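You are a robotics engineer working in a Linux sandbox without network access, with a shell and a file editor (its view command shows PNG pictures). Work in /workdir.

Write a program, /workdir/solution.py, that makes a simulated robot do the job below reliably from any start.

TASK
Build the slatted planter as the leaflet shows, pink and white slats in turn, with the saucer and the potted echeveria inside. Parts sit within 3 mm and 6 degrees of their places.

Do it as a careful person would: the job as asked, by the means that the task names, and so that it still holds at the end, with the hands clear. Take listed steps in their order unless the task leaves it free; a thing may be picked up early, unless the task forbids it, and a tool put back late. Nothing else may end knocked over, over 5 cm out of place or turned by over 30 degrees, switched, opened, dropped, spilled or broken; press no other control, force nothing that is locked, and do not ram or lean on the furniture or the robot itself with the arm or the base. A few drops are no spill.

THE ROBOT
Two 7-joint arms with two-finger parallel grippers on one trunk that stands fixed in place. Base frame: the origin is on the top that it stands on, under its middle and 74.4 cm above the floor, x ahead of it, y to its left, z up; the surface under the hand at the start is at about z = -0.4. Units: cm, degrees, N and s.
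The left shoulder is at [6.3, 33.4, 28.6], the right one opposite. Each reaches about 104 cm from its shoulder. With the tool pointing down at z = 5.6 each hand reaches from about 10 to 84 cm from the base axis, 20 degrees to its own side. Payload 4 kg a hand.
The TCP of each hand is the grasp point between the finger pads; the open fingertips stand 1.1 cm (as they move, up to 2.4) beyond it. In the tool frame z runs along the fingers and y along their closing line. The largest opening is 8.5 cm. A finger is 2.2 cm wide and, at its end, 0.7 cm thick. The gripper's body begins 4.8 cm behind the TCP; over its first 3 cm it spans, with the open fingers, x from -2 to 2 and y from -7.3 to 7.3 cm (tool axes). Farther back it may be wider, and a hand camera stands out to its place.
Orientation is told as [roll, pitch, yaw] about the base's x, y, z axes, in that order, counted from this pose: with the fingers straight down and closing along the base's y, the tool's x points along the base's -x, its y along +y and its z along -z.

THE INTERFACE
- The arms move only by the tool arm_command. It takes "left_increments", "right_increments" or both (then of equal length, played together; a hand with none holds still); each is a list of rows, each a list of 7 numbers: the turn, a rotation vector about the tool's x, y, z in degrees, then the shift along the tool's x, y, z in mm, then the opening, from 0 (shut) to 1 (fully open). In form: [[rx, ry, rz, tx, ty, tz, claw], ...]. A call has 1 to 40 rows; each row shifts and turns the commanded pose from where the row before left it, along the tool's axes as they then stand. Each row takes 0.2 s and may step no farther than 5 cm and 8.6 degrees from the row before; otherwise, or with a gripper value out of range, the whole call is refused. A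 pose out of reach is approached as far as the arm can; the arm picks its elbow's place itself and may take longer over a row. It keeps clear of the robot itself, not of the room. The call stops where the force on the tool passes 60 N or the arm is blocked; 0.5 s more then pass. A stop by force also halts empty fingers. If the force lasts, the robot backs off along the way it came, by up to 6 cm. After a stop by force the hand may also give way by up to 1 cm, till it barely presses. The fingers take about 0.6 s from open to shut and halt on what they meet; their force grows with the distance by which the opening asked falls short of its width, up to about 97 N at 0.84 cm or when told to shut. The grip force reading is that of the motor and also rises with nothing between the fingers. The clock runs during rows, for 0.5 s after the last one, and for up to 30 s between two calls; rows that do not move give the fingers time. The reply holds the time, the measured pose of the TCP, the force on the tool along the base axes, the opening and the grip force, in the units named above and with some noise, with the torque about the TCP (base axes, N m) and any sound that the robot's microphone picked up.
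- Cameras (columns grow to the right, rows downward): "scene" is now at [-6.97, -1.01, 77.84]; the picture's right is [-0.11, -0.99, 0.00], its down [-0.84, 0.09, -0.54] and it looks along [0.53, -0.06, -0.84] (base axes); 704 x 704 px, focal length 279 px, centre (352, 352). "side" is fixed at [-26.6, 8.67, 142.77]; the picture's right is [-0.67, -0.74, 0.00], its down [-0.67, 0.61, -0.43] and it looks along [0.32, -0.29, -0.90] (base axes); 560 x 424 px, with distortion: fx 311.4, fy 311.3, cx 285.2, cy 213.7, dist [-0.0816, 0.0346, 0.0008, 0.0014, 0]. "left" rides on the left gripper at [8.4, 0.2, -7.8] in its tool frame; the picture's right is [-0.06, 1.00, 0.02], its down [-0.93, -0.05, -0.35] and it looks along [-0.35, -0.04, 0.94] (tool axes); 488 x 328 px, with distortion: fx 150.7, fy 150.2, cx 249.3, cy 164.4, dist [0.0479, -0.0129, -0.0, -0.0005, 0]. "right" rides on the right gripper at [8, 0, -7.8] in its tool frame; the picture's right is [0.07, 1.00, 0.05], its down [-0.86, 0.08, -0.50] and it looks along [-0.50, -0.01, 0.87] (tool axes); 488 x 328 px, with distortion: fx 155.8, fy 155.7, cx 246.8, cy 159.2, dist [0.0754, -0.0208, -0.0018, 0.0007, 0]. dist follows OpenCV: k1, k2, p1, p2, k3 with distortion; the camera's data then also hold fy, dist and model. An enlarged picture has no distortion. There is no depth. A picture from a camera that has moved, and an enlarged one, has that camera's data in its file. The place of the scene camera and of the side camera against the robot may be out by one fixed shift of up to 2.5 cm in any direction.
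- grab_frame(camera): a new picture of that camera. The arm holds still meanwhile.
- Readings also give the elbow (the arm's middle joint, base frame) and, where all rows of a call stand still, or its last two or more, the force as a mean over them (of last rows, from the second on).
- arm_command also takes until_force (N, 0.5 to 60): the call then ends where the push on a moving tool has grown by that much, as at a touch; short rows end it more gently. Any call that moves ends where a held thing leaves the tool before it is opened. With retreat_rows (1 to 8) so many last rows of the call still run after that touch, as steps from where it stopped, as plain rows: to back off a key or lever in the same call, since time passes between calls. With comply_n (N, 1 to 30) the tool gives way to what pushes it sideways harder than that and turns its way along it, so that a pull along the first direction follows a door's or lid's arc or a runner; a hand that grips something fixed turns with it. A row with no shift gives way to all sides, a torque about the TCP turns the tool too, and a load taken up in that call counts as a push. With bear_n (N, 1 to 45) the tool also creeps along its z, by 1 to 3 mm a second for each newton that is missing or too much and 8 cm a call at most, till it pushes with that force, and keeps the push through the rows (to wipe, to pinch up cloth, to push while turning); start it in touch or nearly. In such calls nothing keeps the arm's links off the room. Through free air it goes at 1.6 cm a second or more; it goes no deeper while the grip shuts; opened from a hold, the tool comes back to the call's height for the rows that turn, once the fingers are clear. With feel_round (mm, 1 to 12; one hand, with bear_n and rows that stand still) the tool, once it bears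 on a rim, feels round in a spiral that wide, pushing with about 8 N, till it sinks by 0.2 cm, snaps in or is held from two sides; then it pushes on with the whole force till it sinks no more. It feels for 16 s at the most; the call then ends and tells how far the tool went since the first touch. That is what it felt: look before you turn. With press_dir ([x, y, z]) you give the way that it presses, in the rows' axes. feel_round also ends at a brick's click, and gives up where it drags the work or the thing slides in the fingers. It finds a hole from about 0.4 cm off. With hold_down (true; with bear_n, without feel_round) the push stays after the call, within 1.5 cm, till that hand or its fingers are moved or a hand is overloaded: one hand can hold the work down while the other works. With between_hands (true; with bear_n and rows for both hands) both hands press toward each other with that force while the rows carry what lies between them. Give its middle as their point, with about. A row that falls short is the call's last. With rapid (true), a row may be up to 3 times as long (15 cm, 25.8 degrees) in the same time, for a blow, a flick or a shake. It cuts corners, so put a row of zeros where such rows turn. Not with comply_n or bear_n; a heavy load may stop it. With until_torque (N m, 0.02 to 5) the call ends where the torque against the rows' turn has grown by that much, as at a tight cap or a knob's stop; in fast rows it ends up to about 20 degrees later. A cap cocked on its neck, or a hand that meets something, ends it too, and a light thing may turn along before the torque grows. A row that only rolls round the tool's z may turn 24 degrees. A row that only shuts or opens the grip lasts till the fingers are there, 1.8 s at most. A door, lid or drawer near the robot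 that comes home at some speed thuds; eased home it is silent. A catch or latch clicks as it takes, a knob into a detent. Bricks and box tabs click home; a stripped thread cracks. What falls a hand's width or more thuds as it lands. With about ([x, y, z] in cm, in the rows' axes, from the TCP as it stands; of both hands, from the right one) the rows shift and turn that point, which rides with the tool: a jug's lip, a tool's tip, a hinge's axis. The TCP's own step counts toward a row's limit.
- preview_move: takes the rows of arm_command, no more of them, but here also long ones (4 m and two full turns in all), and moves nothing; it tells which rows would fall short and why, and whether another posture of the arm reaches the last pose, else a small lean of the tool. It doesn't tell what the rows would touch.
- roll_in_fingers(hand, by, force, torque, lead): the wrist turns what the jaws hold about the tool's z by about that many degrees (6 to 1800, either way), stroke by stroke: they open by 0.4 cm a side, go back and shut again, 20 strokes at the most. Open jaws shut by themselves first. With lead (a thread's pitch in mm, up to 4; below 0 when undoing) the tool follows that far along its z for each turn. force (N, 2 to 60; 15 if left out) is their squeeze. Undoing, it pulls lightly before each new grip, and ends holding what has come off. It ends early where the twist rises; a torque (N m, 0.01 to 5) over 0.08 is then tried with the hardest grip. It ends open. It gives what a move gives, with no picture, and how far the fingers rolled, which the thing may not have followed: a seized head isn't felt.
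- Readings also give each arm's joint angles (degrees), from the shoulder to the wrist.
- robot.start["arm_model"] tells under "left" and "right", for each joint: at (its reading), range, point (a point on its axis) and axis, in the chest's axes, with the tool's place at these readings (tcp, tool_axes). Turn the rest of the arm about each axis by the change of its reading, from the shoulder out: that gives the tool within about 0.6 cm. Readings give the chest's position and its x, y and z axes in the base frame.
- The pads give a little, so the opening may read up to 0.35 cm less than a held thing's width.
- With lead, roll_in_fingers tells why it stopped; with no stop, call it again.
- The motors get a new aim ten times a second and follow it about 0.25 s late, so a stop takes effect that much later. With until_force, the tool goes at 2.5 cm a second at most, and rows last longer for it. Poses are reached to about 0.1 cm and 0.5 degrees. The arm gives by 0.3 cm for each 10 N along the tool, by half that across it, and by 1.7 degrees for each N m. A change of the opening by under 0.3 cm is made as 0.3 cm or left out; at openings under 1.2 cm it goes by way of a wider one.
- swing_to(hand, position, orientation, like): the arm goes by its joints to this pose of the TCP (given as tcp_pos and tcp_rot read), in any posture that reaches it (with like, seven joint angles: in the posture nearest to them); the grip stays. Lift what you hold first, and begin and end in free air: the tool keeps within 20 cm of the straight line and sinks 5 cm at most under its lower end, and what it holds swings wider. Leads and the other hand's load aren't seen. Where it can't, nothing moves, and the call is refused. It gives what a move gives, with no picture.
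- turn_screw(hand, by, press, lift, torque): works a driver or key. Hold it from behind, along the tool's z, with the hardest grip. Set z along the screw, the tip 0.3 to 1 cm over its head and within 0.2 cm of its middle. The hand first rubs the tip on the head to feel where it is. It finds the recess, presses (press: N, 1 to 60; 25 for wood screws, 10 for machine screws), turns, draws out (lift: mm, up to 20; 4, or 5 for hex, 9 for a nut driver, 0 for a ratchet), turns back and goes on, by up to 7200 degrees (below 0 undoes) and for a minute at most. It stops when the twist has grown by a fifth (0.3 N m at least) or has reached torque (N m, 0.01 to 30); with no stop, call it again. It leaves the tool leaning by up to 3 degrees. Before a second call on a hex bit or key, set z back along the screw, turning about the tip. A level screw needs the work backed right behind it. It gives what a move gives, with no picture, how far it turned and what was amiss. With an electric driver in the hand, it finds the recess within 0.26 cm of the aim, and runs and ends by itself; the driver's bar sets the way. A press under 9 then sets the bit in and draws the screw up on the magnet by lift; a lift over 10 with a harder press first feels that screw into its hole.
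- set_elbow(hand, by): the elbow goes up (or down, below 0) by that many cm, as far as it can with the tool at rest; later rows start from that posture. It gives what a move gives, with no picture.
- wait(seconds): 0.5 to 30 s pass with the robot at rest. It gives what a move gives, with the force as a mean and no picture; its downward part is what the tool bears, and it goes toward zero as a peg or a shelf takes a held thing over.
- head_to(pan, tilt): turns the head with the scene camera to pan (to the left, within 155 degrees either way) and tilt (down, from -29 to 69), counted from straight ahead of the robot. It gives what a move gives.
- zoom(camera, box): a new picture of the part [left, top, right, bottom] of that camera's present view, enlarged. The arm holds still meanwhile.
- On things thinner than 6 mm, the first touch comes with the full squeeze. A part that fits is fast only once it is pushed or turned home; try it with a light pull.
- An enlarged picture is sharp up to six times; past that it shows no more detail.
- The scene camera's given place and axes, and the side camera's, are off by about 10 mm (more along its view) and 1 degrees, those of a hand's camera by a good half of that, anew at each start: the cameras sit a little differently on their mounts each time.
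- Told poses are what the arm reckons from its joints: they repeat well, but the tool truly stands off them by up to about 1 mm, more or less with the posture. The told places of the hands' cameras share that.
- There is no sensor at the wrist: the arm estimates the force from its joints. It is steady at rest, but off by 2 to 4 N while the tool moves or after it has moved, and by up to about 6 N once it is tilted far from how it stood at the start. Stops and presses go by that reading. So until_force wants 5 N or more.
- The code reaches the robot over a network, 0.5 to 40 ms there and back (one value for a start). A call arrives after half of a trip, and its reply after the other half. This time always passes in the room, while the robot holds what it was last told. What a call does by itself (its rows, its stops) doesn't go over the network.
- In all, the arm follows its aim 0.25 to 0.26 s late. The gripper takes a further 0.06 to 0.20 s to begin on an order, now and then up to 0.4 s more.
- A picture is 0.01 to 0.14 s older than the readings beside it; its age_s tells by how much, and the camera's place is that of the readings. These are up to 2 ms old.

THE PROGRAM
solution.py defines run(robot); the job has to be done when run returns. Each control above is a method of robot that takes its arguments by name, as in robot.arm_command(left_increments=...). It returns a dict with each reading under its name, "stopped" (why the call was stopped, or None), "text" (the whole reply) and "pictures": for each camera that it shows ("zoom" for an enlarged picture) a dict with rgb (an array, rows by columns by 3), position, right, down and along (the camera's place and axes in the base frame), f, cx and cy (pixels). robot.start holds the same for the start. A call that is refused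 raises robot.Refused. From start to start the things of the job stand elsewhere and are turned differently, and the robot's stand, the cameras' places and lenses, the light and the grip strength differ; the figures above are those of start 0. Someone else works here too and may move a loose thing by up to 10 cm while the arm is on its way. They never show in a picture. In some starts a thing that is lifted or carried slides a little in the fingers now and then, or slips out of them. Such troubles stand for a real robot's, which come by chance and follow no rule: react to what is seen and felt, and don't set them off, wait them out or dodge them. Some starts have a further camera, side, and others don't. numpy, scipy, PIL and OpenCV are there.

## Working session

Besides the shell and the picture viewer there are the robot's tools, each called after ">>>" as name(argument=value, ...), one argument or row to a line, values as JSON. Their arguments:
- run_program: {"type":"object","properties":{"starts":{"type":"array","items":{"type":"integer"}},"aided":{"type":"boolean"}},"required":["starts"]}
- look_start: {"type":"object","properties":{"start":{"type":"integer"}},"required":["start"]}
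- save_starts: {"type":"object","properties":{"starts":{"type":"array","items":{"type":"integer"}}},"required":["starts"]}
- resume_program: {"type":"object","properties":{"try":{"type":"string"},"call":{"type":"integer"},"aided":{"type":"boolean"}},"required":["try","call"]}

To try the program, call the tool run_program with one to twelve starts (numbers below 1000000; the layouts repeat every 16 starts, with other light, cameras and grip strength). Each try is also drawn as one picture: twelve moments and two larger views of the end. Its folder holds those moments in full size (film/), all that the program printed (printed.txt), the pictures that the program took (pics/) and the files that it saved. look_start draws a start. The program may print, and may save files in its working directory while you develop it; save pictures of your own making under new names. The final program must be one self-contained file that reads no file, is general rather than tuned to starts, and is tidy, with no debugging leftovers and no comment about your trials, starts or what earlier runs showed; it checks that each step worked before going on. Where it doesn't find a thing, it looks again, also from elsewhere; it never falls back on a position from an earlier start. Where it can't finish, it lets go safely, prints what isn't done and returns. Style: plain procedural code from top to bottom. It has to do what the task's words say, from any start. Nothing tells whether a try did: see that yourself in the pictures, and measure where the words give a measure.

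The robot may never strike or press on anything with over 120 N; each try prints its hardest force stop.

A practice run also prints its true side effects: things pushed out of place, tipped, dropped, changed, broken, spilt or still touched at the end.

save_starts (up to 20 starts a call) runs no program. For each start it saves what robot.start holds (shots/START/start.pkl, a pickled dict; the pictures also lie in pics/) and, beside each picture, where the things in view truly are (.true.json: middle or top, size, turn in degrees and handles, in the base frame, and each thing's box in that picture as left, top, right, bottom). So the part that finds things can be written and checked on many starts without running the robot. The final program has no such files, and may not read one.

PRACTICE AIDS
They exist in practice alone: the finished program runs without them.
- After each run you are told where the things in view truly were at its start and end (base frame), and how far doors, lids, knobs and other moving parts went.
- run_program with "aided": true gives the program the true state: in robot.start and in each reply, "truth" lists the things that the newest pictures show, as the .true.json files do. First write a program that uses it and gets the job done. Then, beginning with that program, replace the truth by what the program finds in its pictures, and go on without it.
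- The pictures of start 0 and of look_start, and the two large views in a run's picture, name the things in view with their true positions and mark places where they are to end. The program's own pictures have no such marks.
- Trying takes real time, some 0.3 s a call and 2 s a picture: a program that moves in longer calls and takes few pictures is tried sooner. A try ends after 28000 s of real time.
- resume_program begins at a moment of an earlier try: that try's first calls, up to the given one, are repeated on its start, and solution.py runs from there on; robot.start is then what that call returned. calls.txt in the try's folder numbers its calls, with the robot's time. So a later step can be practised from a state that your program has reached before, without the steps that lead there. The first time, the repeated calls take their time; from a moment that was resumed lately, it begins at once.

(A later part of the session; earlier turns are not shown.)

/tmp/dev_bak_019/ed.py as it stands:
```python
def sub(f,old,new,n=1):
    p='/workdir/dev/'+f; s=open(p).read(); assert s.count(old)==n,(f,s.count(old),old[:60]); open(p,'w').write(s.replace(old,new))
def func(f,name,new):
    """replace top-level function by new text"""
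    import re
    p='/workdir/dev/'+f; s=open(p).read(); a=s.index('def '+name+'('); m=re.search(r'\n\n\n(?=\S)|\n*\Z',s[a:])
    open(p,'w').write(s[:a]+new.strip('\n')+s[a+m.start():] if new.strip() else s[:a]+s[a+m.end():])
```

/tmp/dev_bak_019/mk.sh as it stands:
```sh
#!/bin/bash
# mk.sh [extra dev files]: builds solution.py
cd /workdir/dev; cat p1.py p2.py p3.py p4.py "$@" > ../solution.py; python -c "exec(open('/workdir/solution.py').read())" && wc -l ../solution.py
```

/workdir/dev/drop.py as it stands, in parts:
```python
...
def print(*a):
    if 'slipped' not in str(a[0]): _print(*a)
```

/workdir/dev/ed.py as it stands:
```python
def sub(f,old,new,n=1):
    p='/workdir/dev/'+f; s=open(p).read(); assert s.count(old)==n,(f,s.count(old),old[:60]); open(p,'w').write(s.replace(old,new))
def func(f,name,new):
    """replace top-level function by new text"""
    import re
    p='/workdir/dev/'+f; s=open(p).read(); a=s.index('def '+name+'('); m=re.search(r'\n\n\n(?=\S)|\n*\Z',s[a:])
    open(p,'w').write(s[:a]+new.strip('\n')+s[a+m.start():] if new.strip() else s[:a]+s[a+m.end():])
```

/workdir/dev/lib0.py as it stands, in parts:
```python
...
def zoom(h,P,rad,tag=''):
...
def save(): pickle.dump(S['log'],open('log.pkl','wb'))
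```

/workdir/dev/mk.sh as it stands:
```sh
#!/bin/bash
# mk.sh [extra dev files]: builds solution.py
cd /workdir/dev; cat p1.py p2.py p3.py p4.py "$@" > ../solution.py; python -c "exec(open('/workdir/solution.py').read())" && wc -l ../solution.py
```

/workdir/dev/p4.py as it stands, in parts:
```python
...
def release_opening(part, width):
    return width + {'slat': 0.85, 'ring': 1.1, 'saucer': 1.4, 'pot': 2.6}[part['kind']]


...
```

View /tmp/all10010.png

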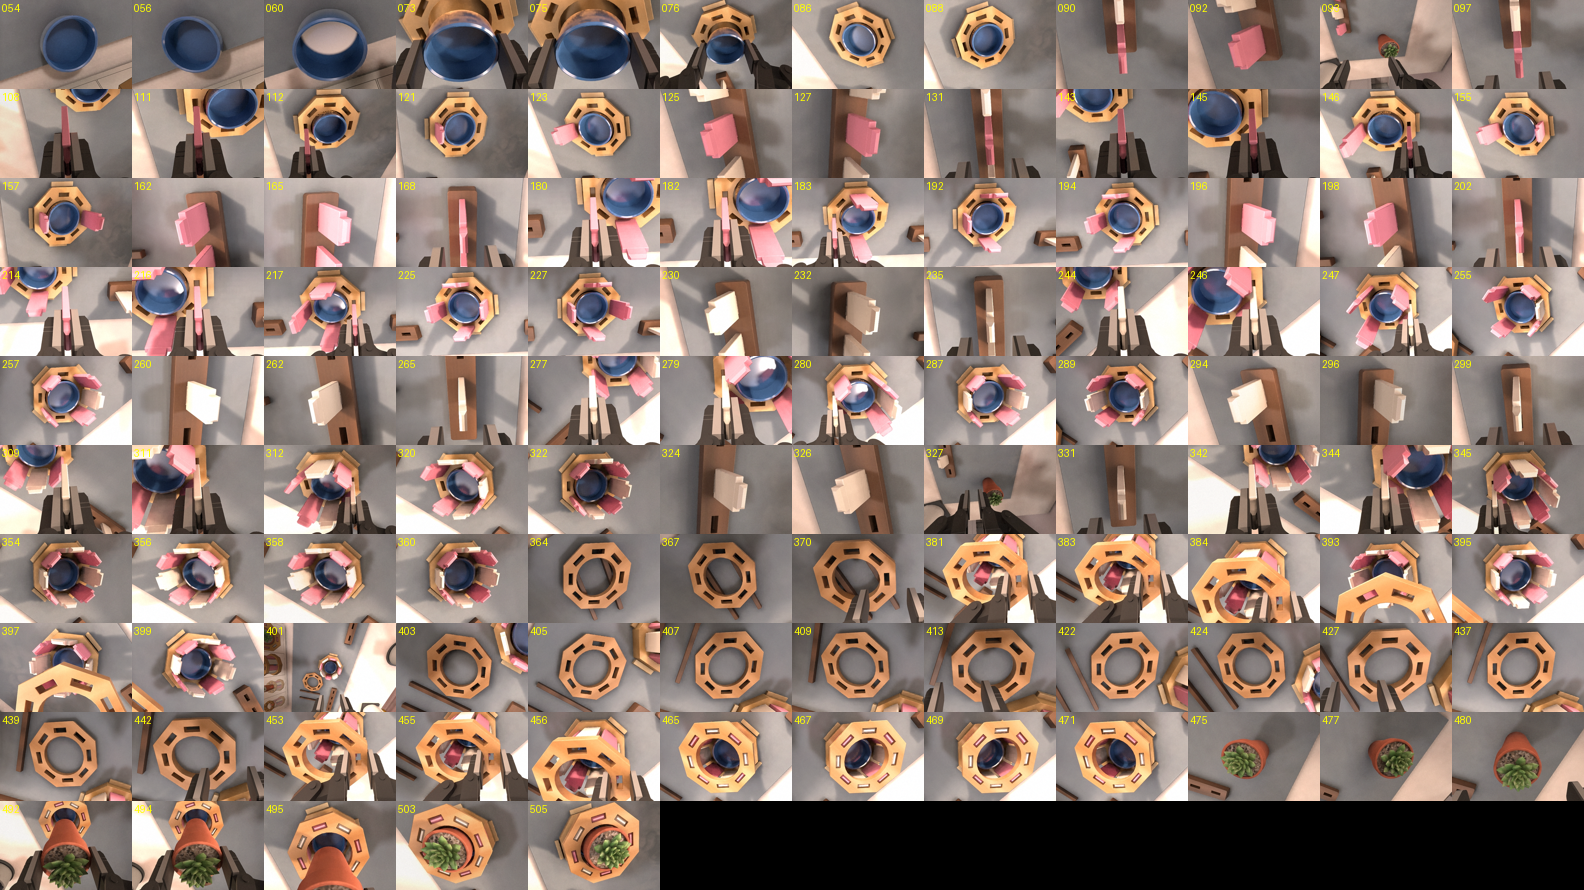

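View /tmp/all8008.png

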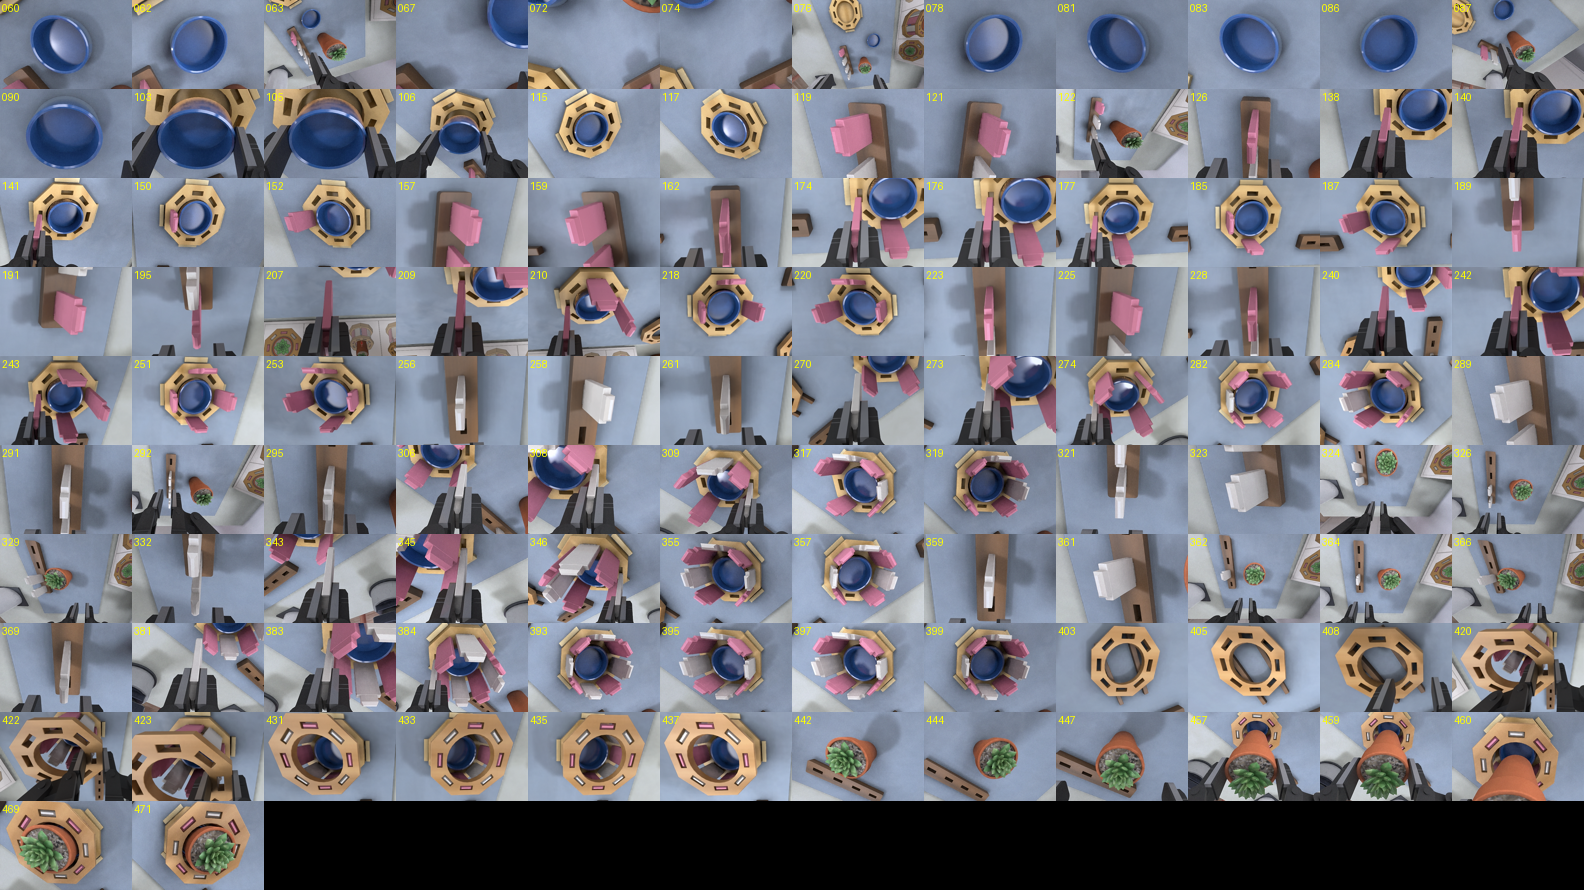

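```bash
cd /workdir && python - <<'E'
from PIL import Image, ImageDraw
ids=[370,383,384,393,395,397,399,401,413,427,442,456]
W,H,C=390,262,4
m=Image.new('RGB',(C*W,3*H))
for i,k in enumerate(ids):
    im=Image.open(f'/workdir/runs/027_start10010/pics/{k}_zoom.png').convert('RGB').resize((W,H)); ImageDraw.Draw(im).text((2,2),str(k),fill='yellow'); m.paste(im,(i%C*W,i//C*H))
m.save('/tmp/m.png')
E
ls runs/027_start10010 runs/027_start10010/film; ls runs/027_start10010/pics | grep -E "^(38|39|40)"; sed -n 338,366p runs/027_start10010/calls.txt | cut -c1-160 | paste -sd'|'; cat runs/027_start10010/pics/393_zoom.json | cut -c1-600
```

```text
runs/027_start10010:
calls.txt
film
film.png
pics
printed.txt
solution.py

runs/027_start10010/film:
00_0s.png
01_25s.png
02_57s.png
03_96s.png
04_121s.png
05_151s.png
06_187s.png
07_235s.png
08_299s.png
09_393s.png
10_489s.png
11_580s.png
381_zoom.json
381_zoom.png
383_zoom.json
383_zoom.png
384_zoom.json
384_zoom.png
393_zoom.json
393_zoom.png
395_zoom.json
395_zoom.png
397_zoom.json
397_zoom.png
399_zoom.json
399_zoom.png
401_zoom.json
401_zoom.png
403_zoom.json
403_zoom.png
405_zoom.json
405_zoom.png
407_zoom.json
407_zoom.png
409_zoom.json
409_zoom.png
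338 425.0 s arm_command|339 425.9 s arm_command|340 427.3 s arm_command|341 429.1 s arm_command|342 431.2 s arm_command|343 431.2 s zoom|344 432.3 s arm_command|345 432.3 s zoom|346 432.5 s zoom|347 433.5 s arm_command|348 434.5 s arm_command|349 435.4 s arm_command|350 437.5 s arm_command|351 439.1 s arm_command|352 440.2 s arm_command|353 441.6 s arm_command|354 441.6 s zoom|355 443.3 s arm_command|356 443.3 s zoom|357 446.9 s arm_command|358 447.0 s zoom|359 448.5 s arm_command|360 448.5 s zoom|361 451.6 s arm_command|362 451.6 s zoom|363 453.4 s arm_command|364 453.4 s zoom|365 455.1 s arm_command|366 455.1 s zoom
{"position": [26.92, -1.58, 23.11], "right": [-0.8853, -0.4647, -0.014], "down": [-0.4392, 0.8262, 0.3528], "along": [-0.1523, 0.3185, -0.9356], "f": 454.8, "cx": 392.9, "cy": 220.6, "age_s": 0.031}
```

View /tmp/m.png

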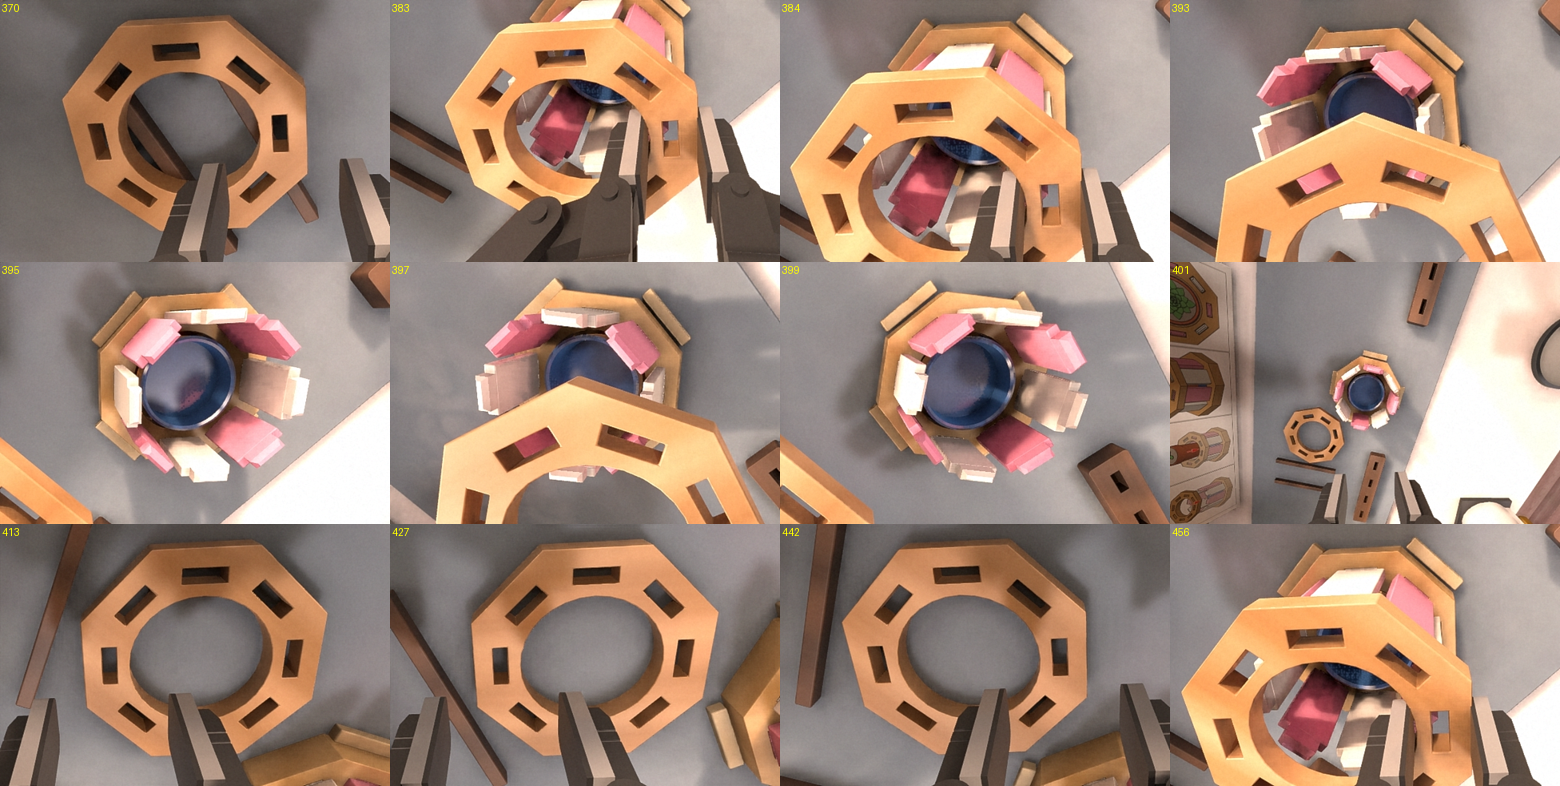

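```bash
cd /workdir && cp solution.py dev/final_027.py && cat > solution.py <<'E'
def run(robot):
    print(robot.start['text'][:1300])
    robot.grab_frame(camera='left')
    robot.zoom(camera='scene', box=[270, 290, 390, 410])
E
```

```text
(no output)
```

>>> resume_program(
  try="027_start10010",
  call=353,
)

```text
start 10010: the program ran to its end; ended at 442 s after 2 calls; force stops 0; side effects: pc ring is still touched; picture: runs/028_start10010/film.png
truly, at the start (base frame, cm): pink slat middle [21.2, -17.2, 3.7], turned 77.0 degrees; white slat middle [23.8, -5.7, 3.7], turned -103.0 degrees; pink slat middle [29.5, 19.2, 3.7], turned 79.0 degrees; white slat middle [31.3, 26.9, 3.7], turned -103.0 degrees; pink slat middle [30.4, 23.1, 3.7], turned -103.0 degrees; white slat middle [22.1, -13.3, 3.7], turned 77.0 degrees; pink slat middle [22.9, -9.5, 3.7], turned 77.0 degrees; white slat middle [32.1, 30.7, 3.7], turned 77.0 degrees; top ring middle [44.9, 21.8, 1.3], turned 98.0 degrees; drip saucer middle [46.4, -1.4, 1.0], turned 135.0 degrees; potted echeveria middle [32.0, -25.1, 5.0], turned -51.0 degrees; planter leaflet middle [63.4, 7.9, 12.4], turned -102.0 degrees; planter base middle [31.2, 5.7, 0.8], turned -103.0 degrees; planter project board middle [34.9, 4.9, 0.2], turned -103.0 degrees; cactus middle [74.7, 43.1, 7.2], turned 127.0 degrees
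truly, at the end (base frame, cm): pink slat middle [27.6, 6.7, 4.0], turned 77.0 degrees; white slat middle [33.3, 2.5, 4.0], turned -149.0 degrees; pink slat middle [32.2, 9.5, 4.0], turned 166.0 degrees; white slat middle [34.6, 7.8, 4.0], turned -58.0 degrees; pink slat middle [30.5, 2.1, 4.0], turned -14.0 degrees; white slat middle [29.3, 9.0, 4.0], turned 31.0 degrees; pink slat middle [35.1, 4.9, 4.0], turned 76.0 degrees; white slat middle [28.1, 3.8, 4.0], turned -59.0 degrees; top ring middle [27.0, 6.6, 13.8], turned 53.0 degrees; drip saucer middle [31.3, 5.7, 1.6], turned 46.0 degrees; potted echeveria middle [32.0, -25.1, 5.0], turned -51.0 degrees; planter base middle [31.3, 5.8, 0.8], turned -103.0 degrees; planter project board middle [34.9, 4.9, 0.2], turned -103.0 degrees; planter leaflet middle [63.4, 7.9, 12.4], turned -102.0 degrees
t: 441.6
left_tcp_pos: [23.26, 5.55, 15.57]
left_tcp_rot: [0.2, -0.2, 120.9]
left_ft_force: [1.4, -1.0, 0.8]
left_ft_torque: [0.03, 0.19, -0.11]
left_grip_width: 3.23
left_finger_force: 0.1
left_joint angles: [38.2, 16.7, -23.5, 120.8, 9.1, 44.4, -8.3]
left_elbow: [15.69, 26.11, 68.99]
right_tcp_pos: [30.25, -55.5, 28.53]
right_tcp_rot: [0.0, -0.1, -145.0]
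right_ft_force: [1.3, 0.7, 0.2]
right_ft_torque: [-0.14, 0.15, 0.05]
right_grip_width: 1.41
right_finger_force: 0.1
right_joint angles: [-39.5, 4.8, 3.8, 105.7, -0.3, 69.4, 78.4]
right_elbow: [8.39, -35.71, 70.5]
left joints allow a turn about the tool's z of: [260.0, -230.0]
chest position: [0.01, 0.01, 28.57]
chest axes: [[1.0, 0.0, 0.0], [0.0, 1.0, 0.0], [0.0, 0.0, 1.0]]
head pan, tilt: [-0.1, 60.1]
```

```bash
cd /workdir && cp solution.py dev/probe.py && cp dev/final_027.py solution.py && ls -t runs | head -2 && ls runs/$(ls -t runs | head -1)/pics
```

```text
028_start10010
027_start5005
395_left.json
395_left.png
396_zoom.json
396_zoom.png
```

```bash
cd /workdir && md5sum solution.py && python - <<'E'
from PIL import Image
a=Image.open('/workdir/runs/028_start10010/pics/395_left.png').convert('RGB').resize((976,656),Image.LANCZOS)
b=Image.open('/workdir/runs/028_start10010/pics/396_zoom.png').convert('RGB').resize((656,656))
m=Image.new('RGB',(1632,656)); m.paste(a,(0,0)); m.paste(b,(976,0)); m.save('/tmp/m.png')
E
cat runs/027_start10010/pics/383_zoom.json; echo; cat runs/028_start10010/pics/395_left.json; echo; cat dev/res.py | head -60
```

```text
2be0ccaeea56eda03d2198eff92cb36f  solution.py
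{"position": [31.63, -3.36, 18.19], "right": [-0.882, -0.4708, -0.0228], "down": [-0.4474, 0.8208, 0.3551], "along": [-0.1484, 0.3234, -0.9346], "f": 356.1, "cx": 334.8, "cy": 43.4, "age_s": 0.018}
{"position": [26.91, -1.58, 23.1], "right": [-0.8852, -0.4649, -0.0139], "down": [-0.4394, 0.8261, 0.3528], "along": [-0.1526, 0.3185, -0.9356], "f": 165.0, "cx": 246.5, "cy": 172.1, "fy": 165.2, "dist": [0.0367, 0.0043, -0.0008, 0.0009, 0], "model": "radial", "age_s": 0.021}
# res.py RUN:VIEW ... : writes state.py (dev only) that restores the job as it was at that view; prints the call numbers
exec(open('/workdir/dev/off.py').read())
import base64,zlib
S={}
for a in sys.argv[1:]:
    r,i=a.split(':'); i=int(i); L=load(r); i%=len(L); l=L[i]
    calls=[c.split() for c in open(rundir(r)+'/calls.txt') if c.split()[-1]=='zoom']
    errors={x['cam']:inv(camera_pose(x['pic']))@x['pose'] for x in L[:i+1]}
    for x in L[i+1:]:
        if x['cam']=='scene': errors['scene']=inv(camera_pose(x['pic']))@x['pose']
    board={x['cam']:x['board'] for x in L if x['board'] is not None}
    S[l['t']]=dict(parts=l['parts'],scale=l['scale'],errors=errors,board=board)
    print(rundir(r).split('/')[-1],'call',calls[i-len(L)][0],calls[i-len(L)][1],l['t'])
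def plain(x):
    if isinstance(x,dict): return {k:plain(v) for k,v in x.items()}
    if isinstance(x,(list,tuple)): return [plain(v) for v in x]
    if isinstance(x,np.ndarray): return A(x)
    return x.item() if isinstance(x,np.generic) else x
class A:
    def __init__(s,x): s.x=x
    def __repr__(s): return 'np.array(%r)'%s.x.tolist()
open('/workdir/dev/state.py','w').write('''

STATES = %r
_begin0 = begin
def begin(robot):
    robot.start['pictures'] = {c: robot.grab_frame(camera=c)['pictures'][c] for c in ('left', 'right', 'scene')}
    robot.start.setdefault('arm_model', %r)
    job = _begin0(robot)
    for h in SIDE: job['opening'][h] = min(8.5, job['now'][h + '_grip_width'])
    return job
def survey(job):
    s = STATES[min(STATES, key=lambda t: abs(t - job['now']['t']))]
    job.update(s, base=s['parts'][0], models=make_models(s['scale']))
    for p in job['parts']:
        p.pop('failed', None)
        if p['pose'][2, 3] > board_level(job) + 6 and p['kind'] == 'slat': p['first'] = p['lost'] = True
        if abs(p['pose'][2, 2]) < 0.99 or (p['kind'] == 'slat' and p['pose'][2, 3] > board_level(job) + 4.6) or norm(gap(p['pose'], job['base']['pose'])[:2]) < 5: p['first'] = True
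    if 'scene' not in job['board']:
        view = look_from_head(job, 36 * X, 46); learn_board(job, 'scene', view, 35 * X + grid(steps(12, 0.5), steps(32, 0.5), [0]))
    job['loose'] = [id(p) for p in job['parts'] if 'seat' not in p]
_todo0 = still_to_do
def still_to_do(job):
    return [p for p in _todo0(job) if p.get('first') or id(p) not in job['loose']]
'''%(plain(S),plain(pickle.load(open('/workdir/shots/0/start.pkl','rb'))['arm_model'])))
```

View /tmp/m.png

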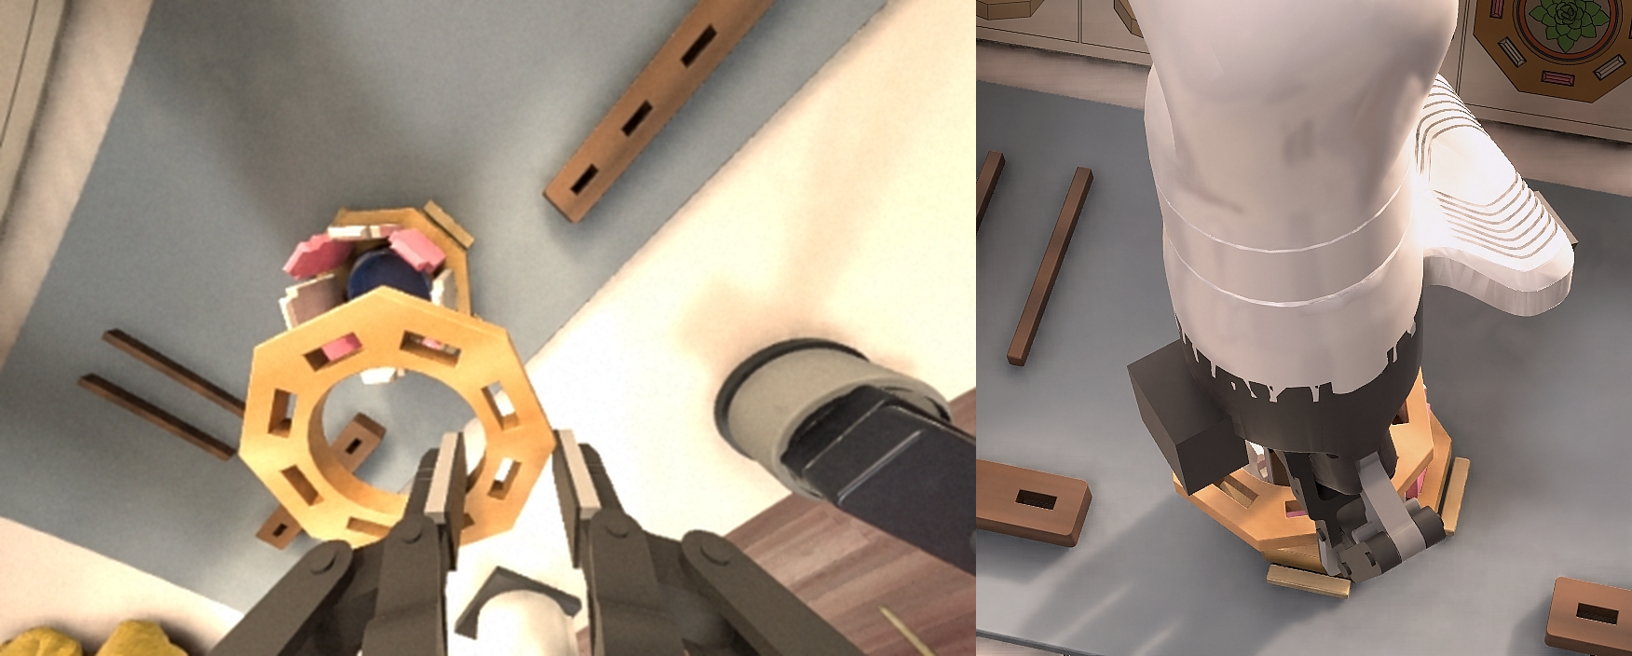

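```bash
cd /workdir && cat > solution.py <<'E'
def show(r):
    print(r['t'], r['left_tcp_pos'], r['left_tcp_rot'], r['left_ft_force'], r['left_grip_width'], r['left_finger_force'], r.get('stopped'))
def run(robot):
    show(robot.start)
    def ring():
        r = robot.grab_frame(camera='left')
        print([(x['centre'], x.get('tilt'), x.get('yaw', x.get('turn'))) for x in r['truth'] if 'top ring' in x['name']])
    ring()
    show(robot.arm_command(left_increments=[[0,0,0,0,0,0,3.23/8.5]]*2)); ring()
    for k in range(4):
        show(robot.arm_command(left_increments=[[0,0,0,0,0,-4,3.23/8.5]])); ring()
E
```

```text
(no output)
```

>>> resume_program(
  try="027_start10010",
  call=350,
  aided=true,
)

```text
start 10010: the program ran to its end; ended at 442 s after 11 calls; force stops 0; side effects: the hand isn't clear of pc ring; picture: runs/029_start10010/film.png
truly, at the start (base frame, cm): pink slat middle [21.2, -17.2, 3.7], turned 77.0 degrees; white slat middle [23.8, -5.7, 3.7], turned -103.0 degrees; pink slat middle [29.5, 19.2, 3.7], turned 79.0 degrees; white slat middle [31.3, 26.9, 3.7], turned -103.0 degrees; pink slat middle [30.4, 23.1, 3.7], turned -103.0 degrees; white slat middle [22.1, -13.3, 3.7], turned 77.0 degrees; pink slat middle [22.9, -9.5, 3.7], turned 77.0 degrees; white slat middle [32.1, 30.7, 3.7], turned 77.0 degrees; top ring middle [44.9, 21.8, 1.3], turned 98.0 degrees; drip saucer middle [46.4, -1.4, 1.0], turned 135.0 degrees; potted echeveria middle [32.0, -25.1, 5.0], turned -51.0 degrees; planter leaflet middle [63.4, 7.9, 12.4], turned -102.0 degrees; planter base middle [31.2, 5.7, 0.8], turned -103.0 degrees; planter project board middle [34.9, 4.9, 0.2], turned -103.0 degrees; cactus middle [74.7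, 43.1, 7.2], turned 127.0 degrees
truly, at the end (base frame, cm): pink slat middle [27.6, 6.7, 4.0], turned 77.0 degrees; white slat middle [33.3, 2.5, 4.0], turned -148.0 degrees; pink slat middle [32.2, 9.5, 4.0], turned 167.0 degrees; white slat middle [34.6, 7.8, 4.0], turned -58.0 degrees; pink slat middle [30.5, 2.1, 4.0], turned -13.0 degrees; white slat middle [29.3, 9.0, 4.0], turned 32.0 degrees; pink slat middle [35.1, 4.9, 4.0], turned 77.0 degrees; white slat middle [28.1, 3.8, 4.0], turned -58.0 degrees; top ring middle [31.4, 5.8, 6.8], turned 77.0 degrees; drip saucer middle [31.3, 5.8, 1.6], turned 46.0 degrees; potted echeveria middle [32.0, -25.1, 5.0], turned -51.0 degrees; planter base middle [31.4, 5.8, 0.8], turned -104.0 degrees; planter project board middle [34.9, 4.9, 0.2], turned -103.0 degrees; planter leaflet middle [63.4, 7.9, 12.4], turned -102.0 degrees
437.5 [28.03, 3.78, 8.67] [-0.2, 0.1, 120.9] [1.2, -0.3, 6.9] 2.21 49.8 None
[([31.4, 5.8, 6.8], 0, 76.0)]
439.1 [28.02, 3.78, 8.77] [-0.2, 0.0, 120.9] [-0.4, -2.5, 1.6] 3.23 0.1 None
[([31.8, 6.0, 7.0], 1, 76.0)]
439.9 [27.99, 3.83, 8.76] [0.2, -0.2, 120.9] [-0.5, -1.8, 2.2] 3.23 0.1 None
[([31.7, 6.0, 7.0], 1, 76.0)]
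440.6 [28.01, 3.84, 9.12] [0.2, -0.2, 120.9] [1.0, -1.1, 0.8] 3.23 0.2 None
[([31.4, 5.8, 6.8], 0, 77.0)]
441.4 [27.99, 3.8, 9.48] [0.2, -0.2, 120.9] [0.8, 0.3, 2.0] 3.23 0.0 None
[([31.4, 5.8, 6.8], 0, 77.0)]
442.2 [28.01, 3.82, 9.91] [0.2, -0.2, 120.9] [1.6, -1.1, 0.9] 3.23 0.0 None
[([31.4, 5.8, 6.8], 0, 77.0)]
```

```bash
cd /workdir && cp solution.py dev/probe.py && cp dev/final_027.py solution.py && ls -t runs | head -1 && ls runs/$(ls -t runs | head -1)/pics | paste -sd' '
```

```text
029_start10010
392_left.json 392_left.png 394_left.json 394_left.png 396_left.json 396_left.png 398_left.json 398_left.png 400_left.json 400_left.png 402_left.json 402_left.png
```

```bash
cd /workdir && sed -n 368,412p runs/027_start10010/calls.txt | sed 's/ s arm_command//' | paste -sd'|' && cat > solution.py <<'E'
def show(r):
    print(r['t'], r['left_tcp_pos'], r['left_tcp_rot'], r['left_ft_force'], r['left_grip_width'], r['left_finger_force'], r.get('stopped'))
def run(robot):
    def ring():
        r = robot.grab_frame(camera='left')
        print([(x['centre'], x.get('tilt'), x.get('yaw', x.get('turn'))) for x in r['truth'] if 'top ring' in x['name']])
    show(robot.arm_command(left_increments=[[0,0,0,0,0,0,4.55/8.5]]*2)); ring()
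    show(robot.arm_command(left_increments=[[0,0,0,0,0,-13.3,4.55/8.5]]*3)); ring()
E
```

```text
368 458.9 s zoom|369 460.5|370 460.6 s zoom|371 462.8|372 464.0|373 464.0 s zoom|374 465.0|375 465.9|376 466.8|377 468.7|378 469.4|379 470.4|380 471.7|381 474.3|382 474.3 s zoom|383 475.8|384 475.9 s zoom|385 478.1|386 479.2|387 479.2 s zoom|388 480.2|389 481.2|390 482.1|391 484.0|392 484.7|393 485.7|394 486.8|395 489.4|396 489.4 s zoom|397 491.1|398 491.1 s zoom|399 493.0|400 494.2|401 494.2 s zoom|402 495.3|403 496.3|404 497.2|405 499.1|406 500.1|407 501.0|408 501.9|409 503.3|410 505.7|411 508.2|412 508.2 s zoom
```

>>> resume_program(
  try="027_start10010",
  call=350,
  aided=true,
)

```text
start 10010: the program ran to its end; ended at 440 s after 4 calls; force stops 0; side effects: none; picture: runs/030_start10010/film.png
truly, at the start (base frame, cm): pink slat middle [21.2, -17.2, 3.7], turned 77.0 degrees; white slat middle [23.8, -5.7, 3.7], turned -103.0 degrees; pink slat middle [29.5, 19.2, 3.7], turned 79.0 degrees; white slat middle [31.3, 26.9, 3.7], turned -103.0 degrees; pink slat middle [30.4, 23.1, 3.7], turned -103.0 degrees; white slat middle [22.1, -13.3, 3.7], turned 77.0 degrees; pink slat middle [22.9, -9.5, 3.7], turned 77.0 degrees; white slat middle [32.1, 30.7, 3.7], turned 77.0 degrees; top ring middle [44.9, 21.8, 1.3], turned 98.0 degrees; drip saucer middle [46.4, -1.4, 1.0], turned 135.0 degrees; potted echeveria middle [32.0, -25.1, 5.0], turned -51.0 degrees; planter leaflet middle [63.4, 7.9, 12.4], turned -102.0 degrees; planter base middle [31.2, 5.7, 0.8], turned -103.0 degrees; planter project board middle [34.9, 4.9, 0.2], turned -103.0 degrees; cactus middle [74.7, 43.1, 7.2], turned 127.0 degrees
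truly, at the end (base frame, cm): pink slat middle [27.6, 6.7, 4.0], turned 76.0 degrees; white slat middle [33.3, 2.6, 4.0], turned -149.0 degrees; pink slat middle [32.3, 9.5, 4.0], turned 166.0 degrees; white slat middle [34.6, 7.8, 4.0], turned -59.0 degrees; pink slat middle [30.5, 2.1, 4.0], turned -14.0 degrees; white slat middle [29.4, 9.1, 4.0], turned 31.0 degrees; pink slat middle [35.1, 4.9, 4.0], turned 76.0 degrees; white slat middle [28.1, 3.8, 4.0], turned -59.0 degrees; top ring middle [31.3, 5.8, 6.8], turned 76.0 degrees; drip saucer middle [31.3, 5.8, 1.6], turned 46.0 degrees; potted echeveria middle [32.0, -25.1, 5.0], turned -51.0 degrees; planter base middle [31.3, 5.8, 0.8], turned -104.0 degrees; planter project board middle [34.9, 4.9, 0.2], turned -103.0 degrees; planter leaflet middle [63.4, 7.9, 12.4], turned -102.0 degrees
439.1 [28.05, 3.8, 8.66] [-0.2, 0.1, 120.9] [0.4, -1.7, -0.4] 4.54 0.1 None
[([31.4, 5.9, 6.8], 0, 76.0)]
440.3 [28.0, 3.82, 12.3] [0.2, -0.1, 120.9] [0.8, -1.4, 1.0] 4.54 0.0 None
[([31.3, 5.8, 6.8], 0, 76.0)]
```

```bash
cd /workdir && cp solution.py dev/probe.py && cp dev/final_027.py solution.py
```

```text
(no output)
```

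```bash
cd /workdir && cat > solution.py <<'E'
def run(robot):
    r = robot.start
    print(r['t'], r['left_tcp_pos'], r['left_tcp_rot'], r['left_ft_force'], r['left_ft_torque'], r['left_grip_width'], r['left_finger_force'], r.get('stopped'))
    robot.grab_frame(camera='left')
    robot.zoom(camera='scene', box=[240, 260, 400, 420])
E
```

```text
(no output)
```

>>> resume_program(
  try="027_start10010",
  call=377,
)

```text
start 10010: the program ran to its end; ended at 469 s after 2 calls; force stops 0; side effects: potcover board is still touched; picture: runs/031_start10010/film.png
truly, at the start (base frame, cm): pink slat middle [21.2, -17.2, 3.7], turned 77.0 degrees; white slat middle [23.8, -5.7, 3.7], turned -103.0 degrees; pink slat middle [29.5, 19.2, 3.7], turned 79.0 degrees; white slat middle [31.3, 26.9, 3.7], turned -103.0 degrees; pink slat middle [30.4, 23.1, 3.7], turned -103.0 degrees; white slat middle [22.1, -13.3, 3.7], turned 77.0 degrees; pink slat middle [22.9, -9.5, 3.7], turned 77.0 degrees; white slat middle [32.1, 30.7, 3.7], turned 77.0 degrees; top ring middle [44.9, 21.8, 1.3], turned 98.0 degrees; drip saucer middle [46.4, -1.4, 1.0], turned 135.0 degrees; potted echeveria middle [32.0, -25.1, 5.0], turned -51.0 degrees; planter leaflet middle [63.4, 7.9, 12.4], turned -102.0 degrees; planter base middle [31.2, 5.7, 0.8], turned -103.0 degrees; planter project board middle [34.9, 4.9, 0.2], turned -103.0 degrees; cactus middle [74.7, 43.1, 7.2], turned 127.0 degrees
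truly, at the end (base frame, cm): pink slat middle [27.6, 6.7, 4.0], turned 76.0 degrees; white slat middle [33.3, 2.5, 4.0], turned -149.0 degrees; pink slat middle [32.2, 9.5, 4.0], turned 167.0 degrees; white slat middle [34.6, 7.8, 4.0], turned -58.0 degrees; pink slat middle [30.5, 2.1, 4.0], turned -14.0 degrees; white slat middle [29.3, 9.0, 4.0], turned 31.0 degrees; pink slat middle [35.1, 4.9, 4.0], turned 76.0 degrees; white slat middle [28.1, 3.8, 4.0], turned -58.0 degrees; top ring middle [40.4, 13.7, 0.5], turned -126.0 degrees; drip saucer middle [31.3, 5.7, 1.6], turned 46.0 degrees; potted echeveria middle [32.0, -25.1, 5.0], turned -51.0 degrees; planter project board middle [34.9, 4.9, 0.2], turned -103.0 degrees; planter base middle [31.3, 5.8, 0.8], turned -104.0 degrees; planter leaflet middle [63.4, 7.9, 12.4], turned -102.0 degrees; cactus middle [74.7, 43.1, 7.2], turned 127.0 degrees; yellow t-shirt middle [39.9, 60.8, 2.6], its own corners (two of the hem, then the upper outer ends) [[33.5, 59.7, -0.8], [39.4, 63.2, -0.8], [49.9, 57.4, -0.7], [41.4, 56.5, -0.8]], the middle of its top edge [40.9, 58.3, 6.8], 17% lying open
468.7 [39.88, 17.49, 3.08] [0.3, 0.0, -171.8] [0.5, -2.0, 1.0] [0.19, 0.15, 0.03] 3.78 0.1 stopped in row 6 (left hand): the force on the tool changed by as much as was asked; the commanded pose now lies on the row's line, as far along as the tool got
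```

```bash
cd /workdir && cp dev/final_027.py solution.py && python - <<'E'
import glob
from PIL import Image
d=sorted(glob.glob('/workdir/runs/*_start10010'))[-1]
a=Image.open(glob.glob(d+'/pics/*left.png')[0]).convert('RGB').resize((976,656),Image.LANCZOS)
b=Image.open(glob.glob(d+'/pics/*zoom.png')[0]).convert('RGB').resize((656,656))
m=Image.new('RGB',(1632,656)); m.paste(a,(0,0)); m.paste(b,(976,0)); m.resize((1224,492)).save('/tmp/m.png')
E
```

```text
(no output)
```

View /tmp/m.png

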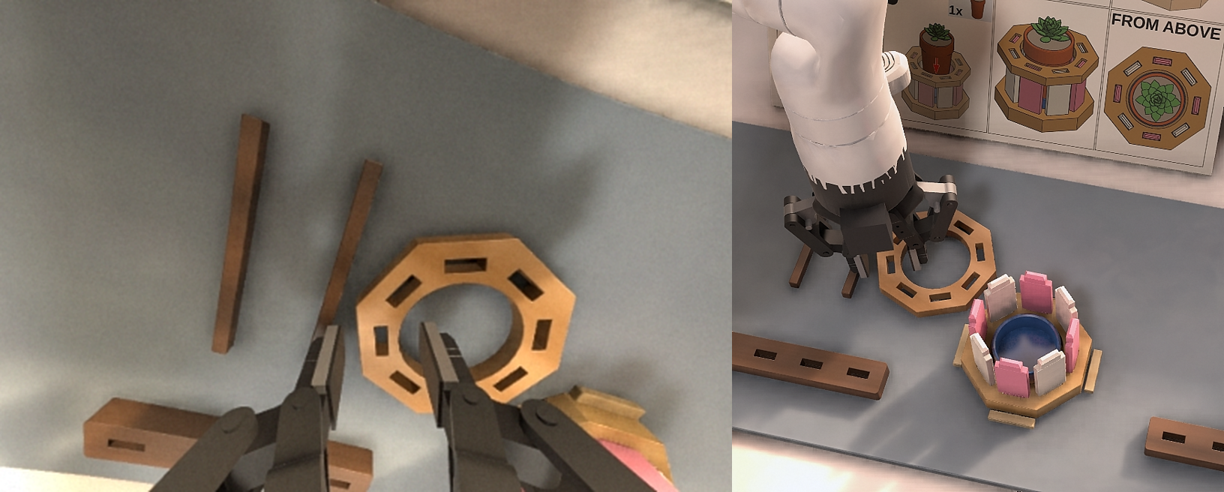

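```bash
cd /workdir/dev && python - <<'E'
from ed import *
sub('p4.py', """    return width + {'slat': 0.85, 'ring': 1.1, 'saucer': 1.4, 'pot': 2.6}[part['kind']]""",
 """    \"\"\"How wide the fingers open to let go; a finger's edges can cling in the ring's bore, so that takes more.\"\"\"
    return width + {'slat': 0.85, 'ring': 1.1 * width, 'saucer': 1.4, 'pot': 2.6}[part['kind']]""")
E
./mk.sh && diff final_027.py ../solution.py; awk 'length>120' ../solution.py | wc -l; md5sum ../solution.py
```

```text
1499 ../solution.py
982c982,983
<     return width + {'slat': 0.85, 'ring': 1.1, 'saucer': 1.4, 'pot': 2.6}[part['kind']]
---
>     """How wide the fingers open to let go; a finger's edges can cling in the ring's bore, so that takes more."""
>     return width + {'slat': 0.85, 'ring': 1.1 * width, 'saucer': 1.4, 'pot': 2.6}[part['kind']]
0
d299558da2d3b057ae24c4ae34b77d58  ../solution.py
```

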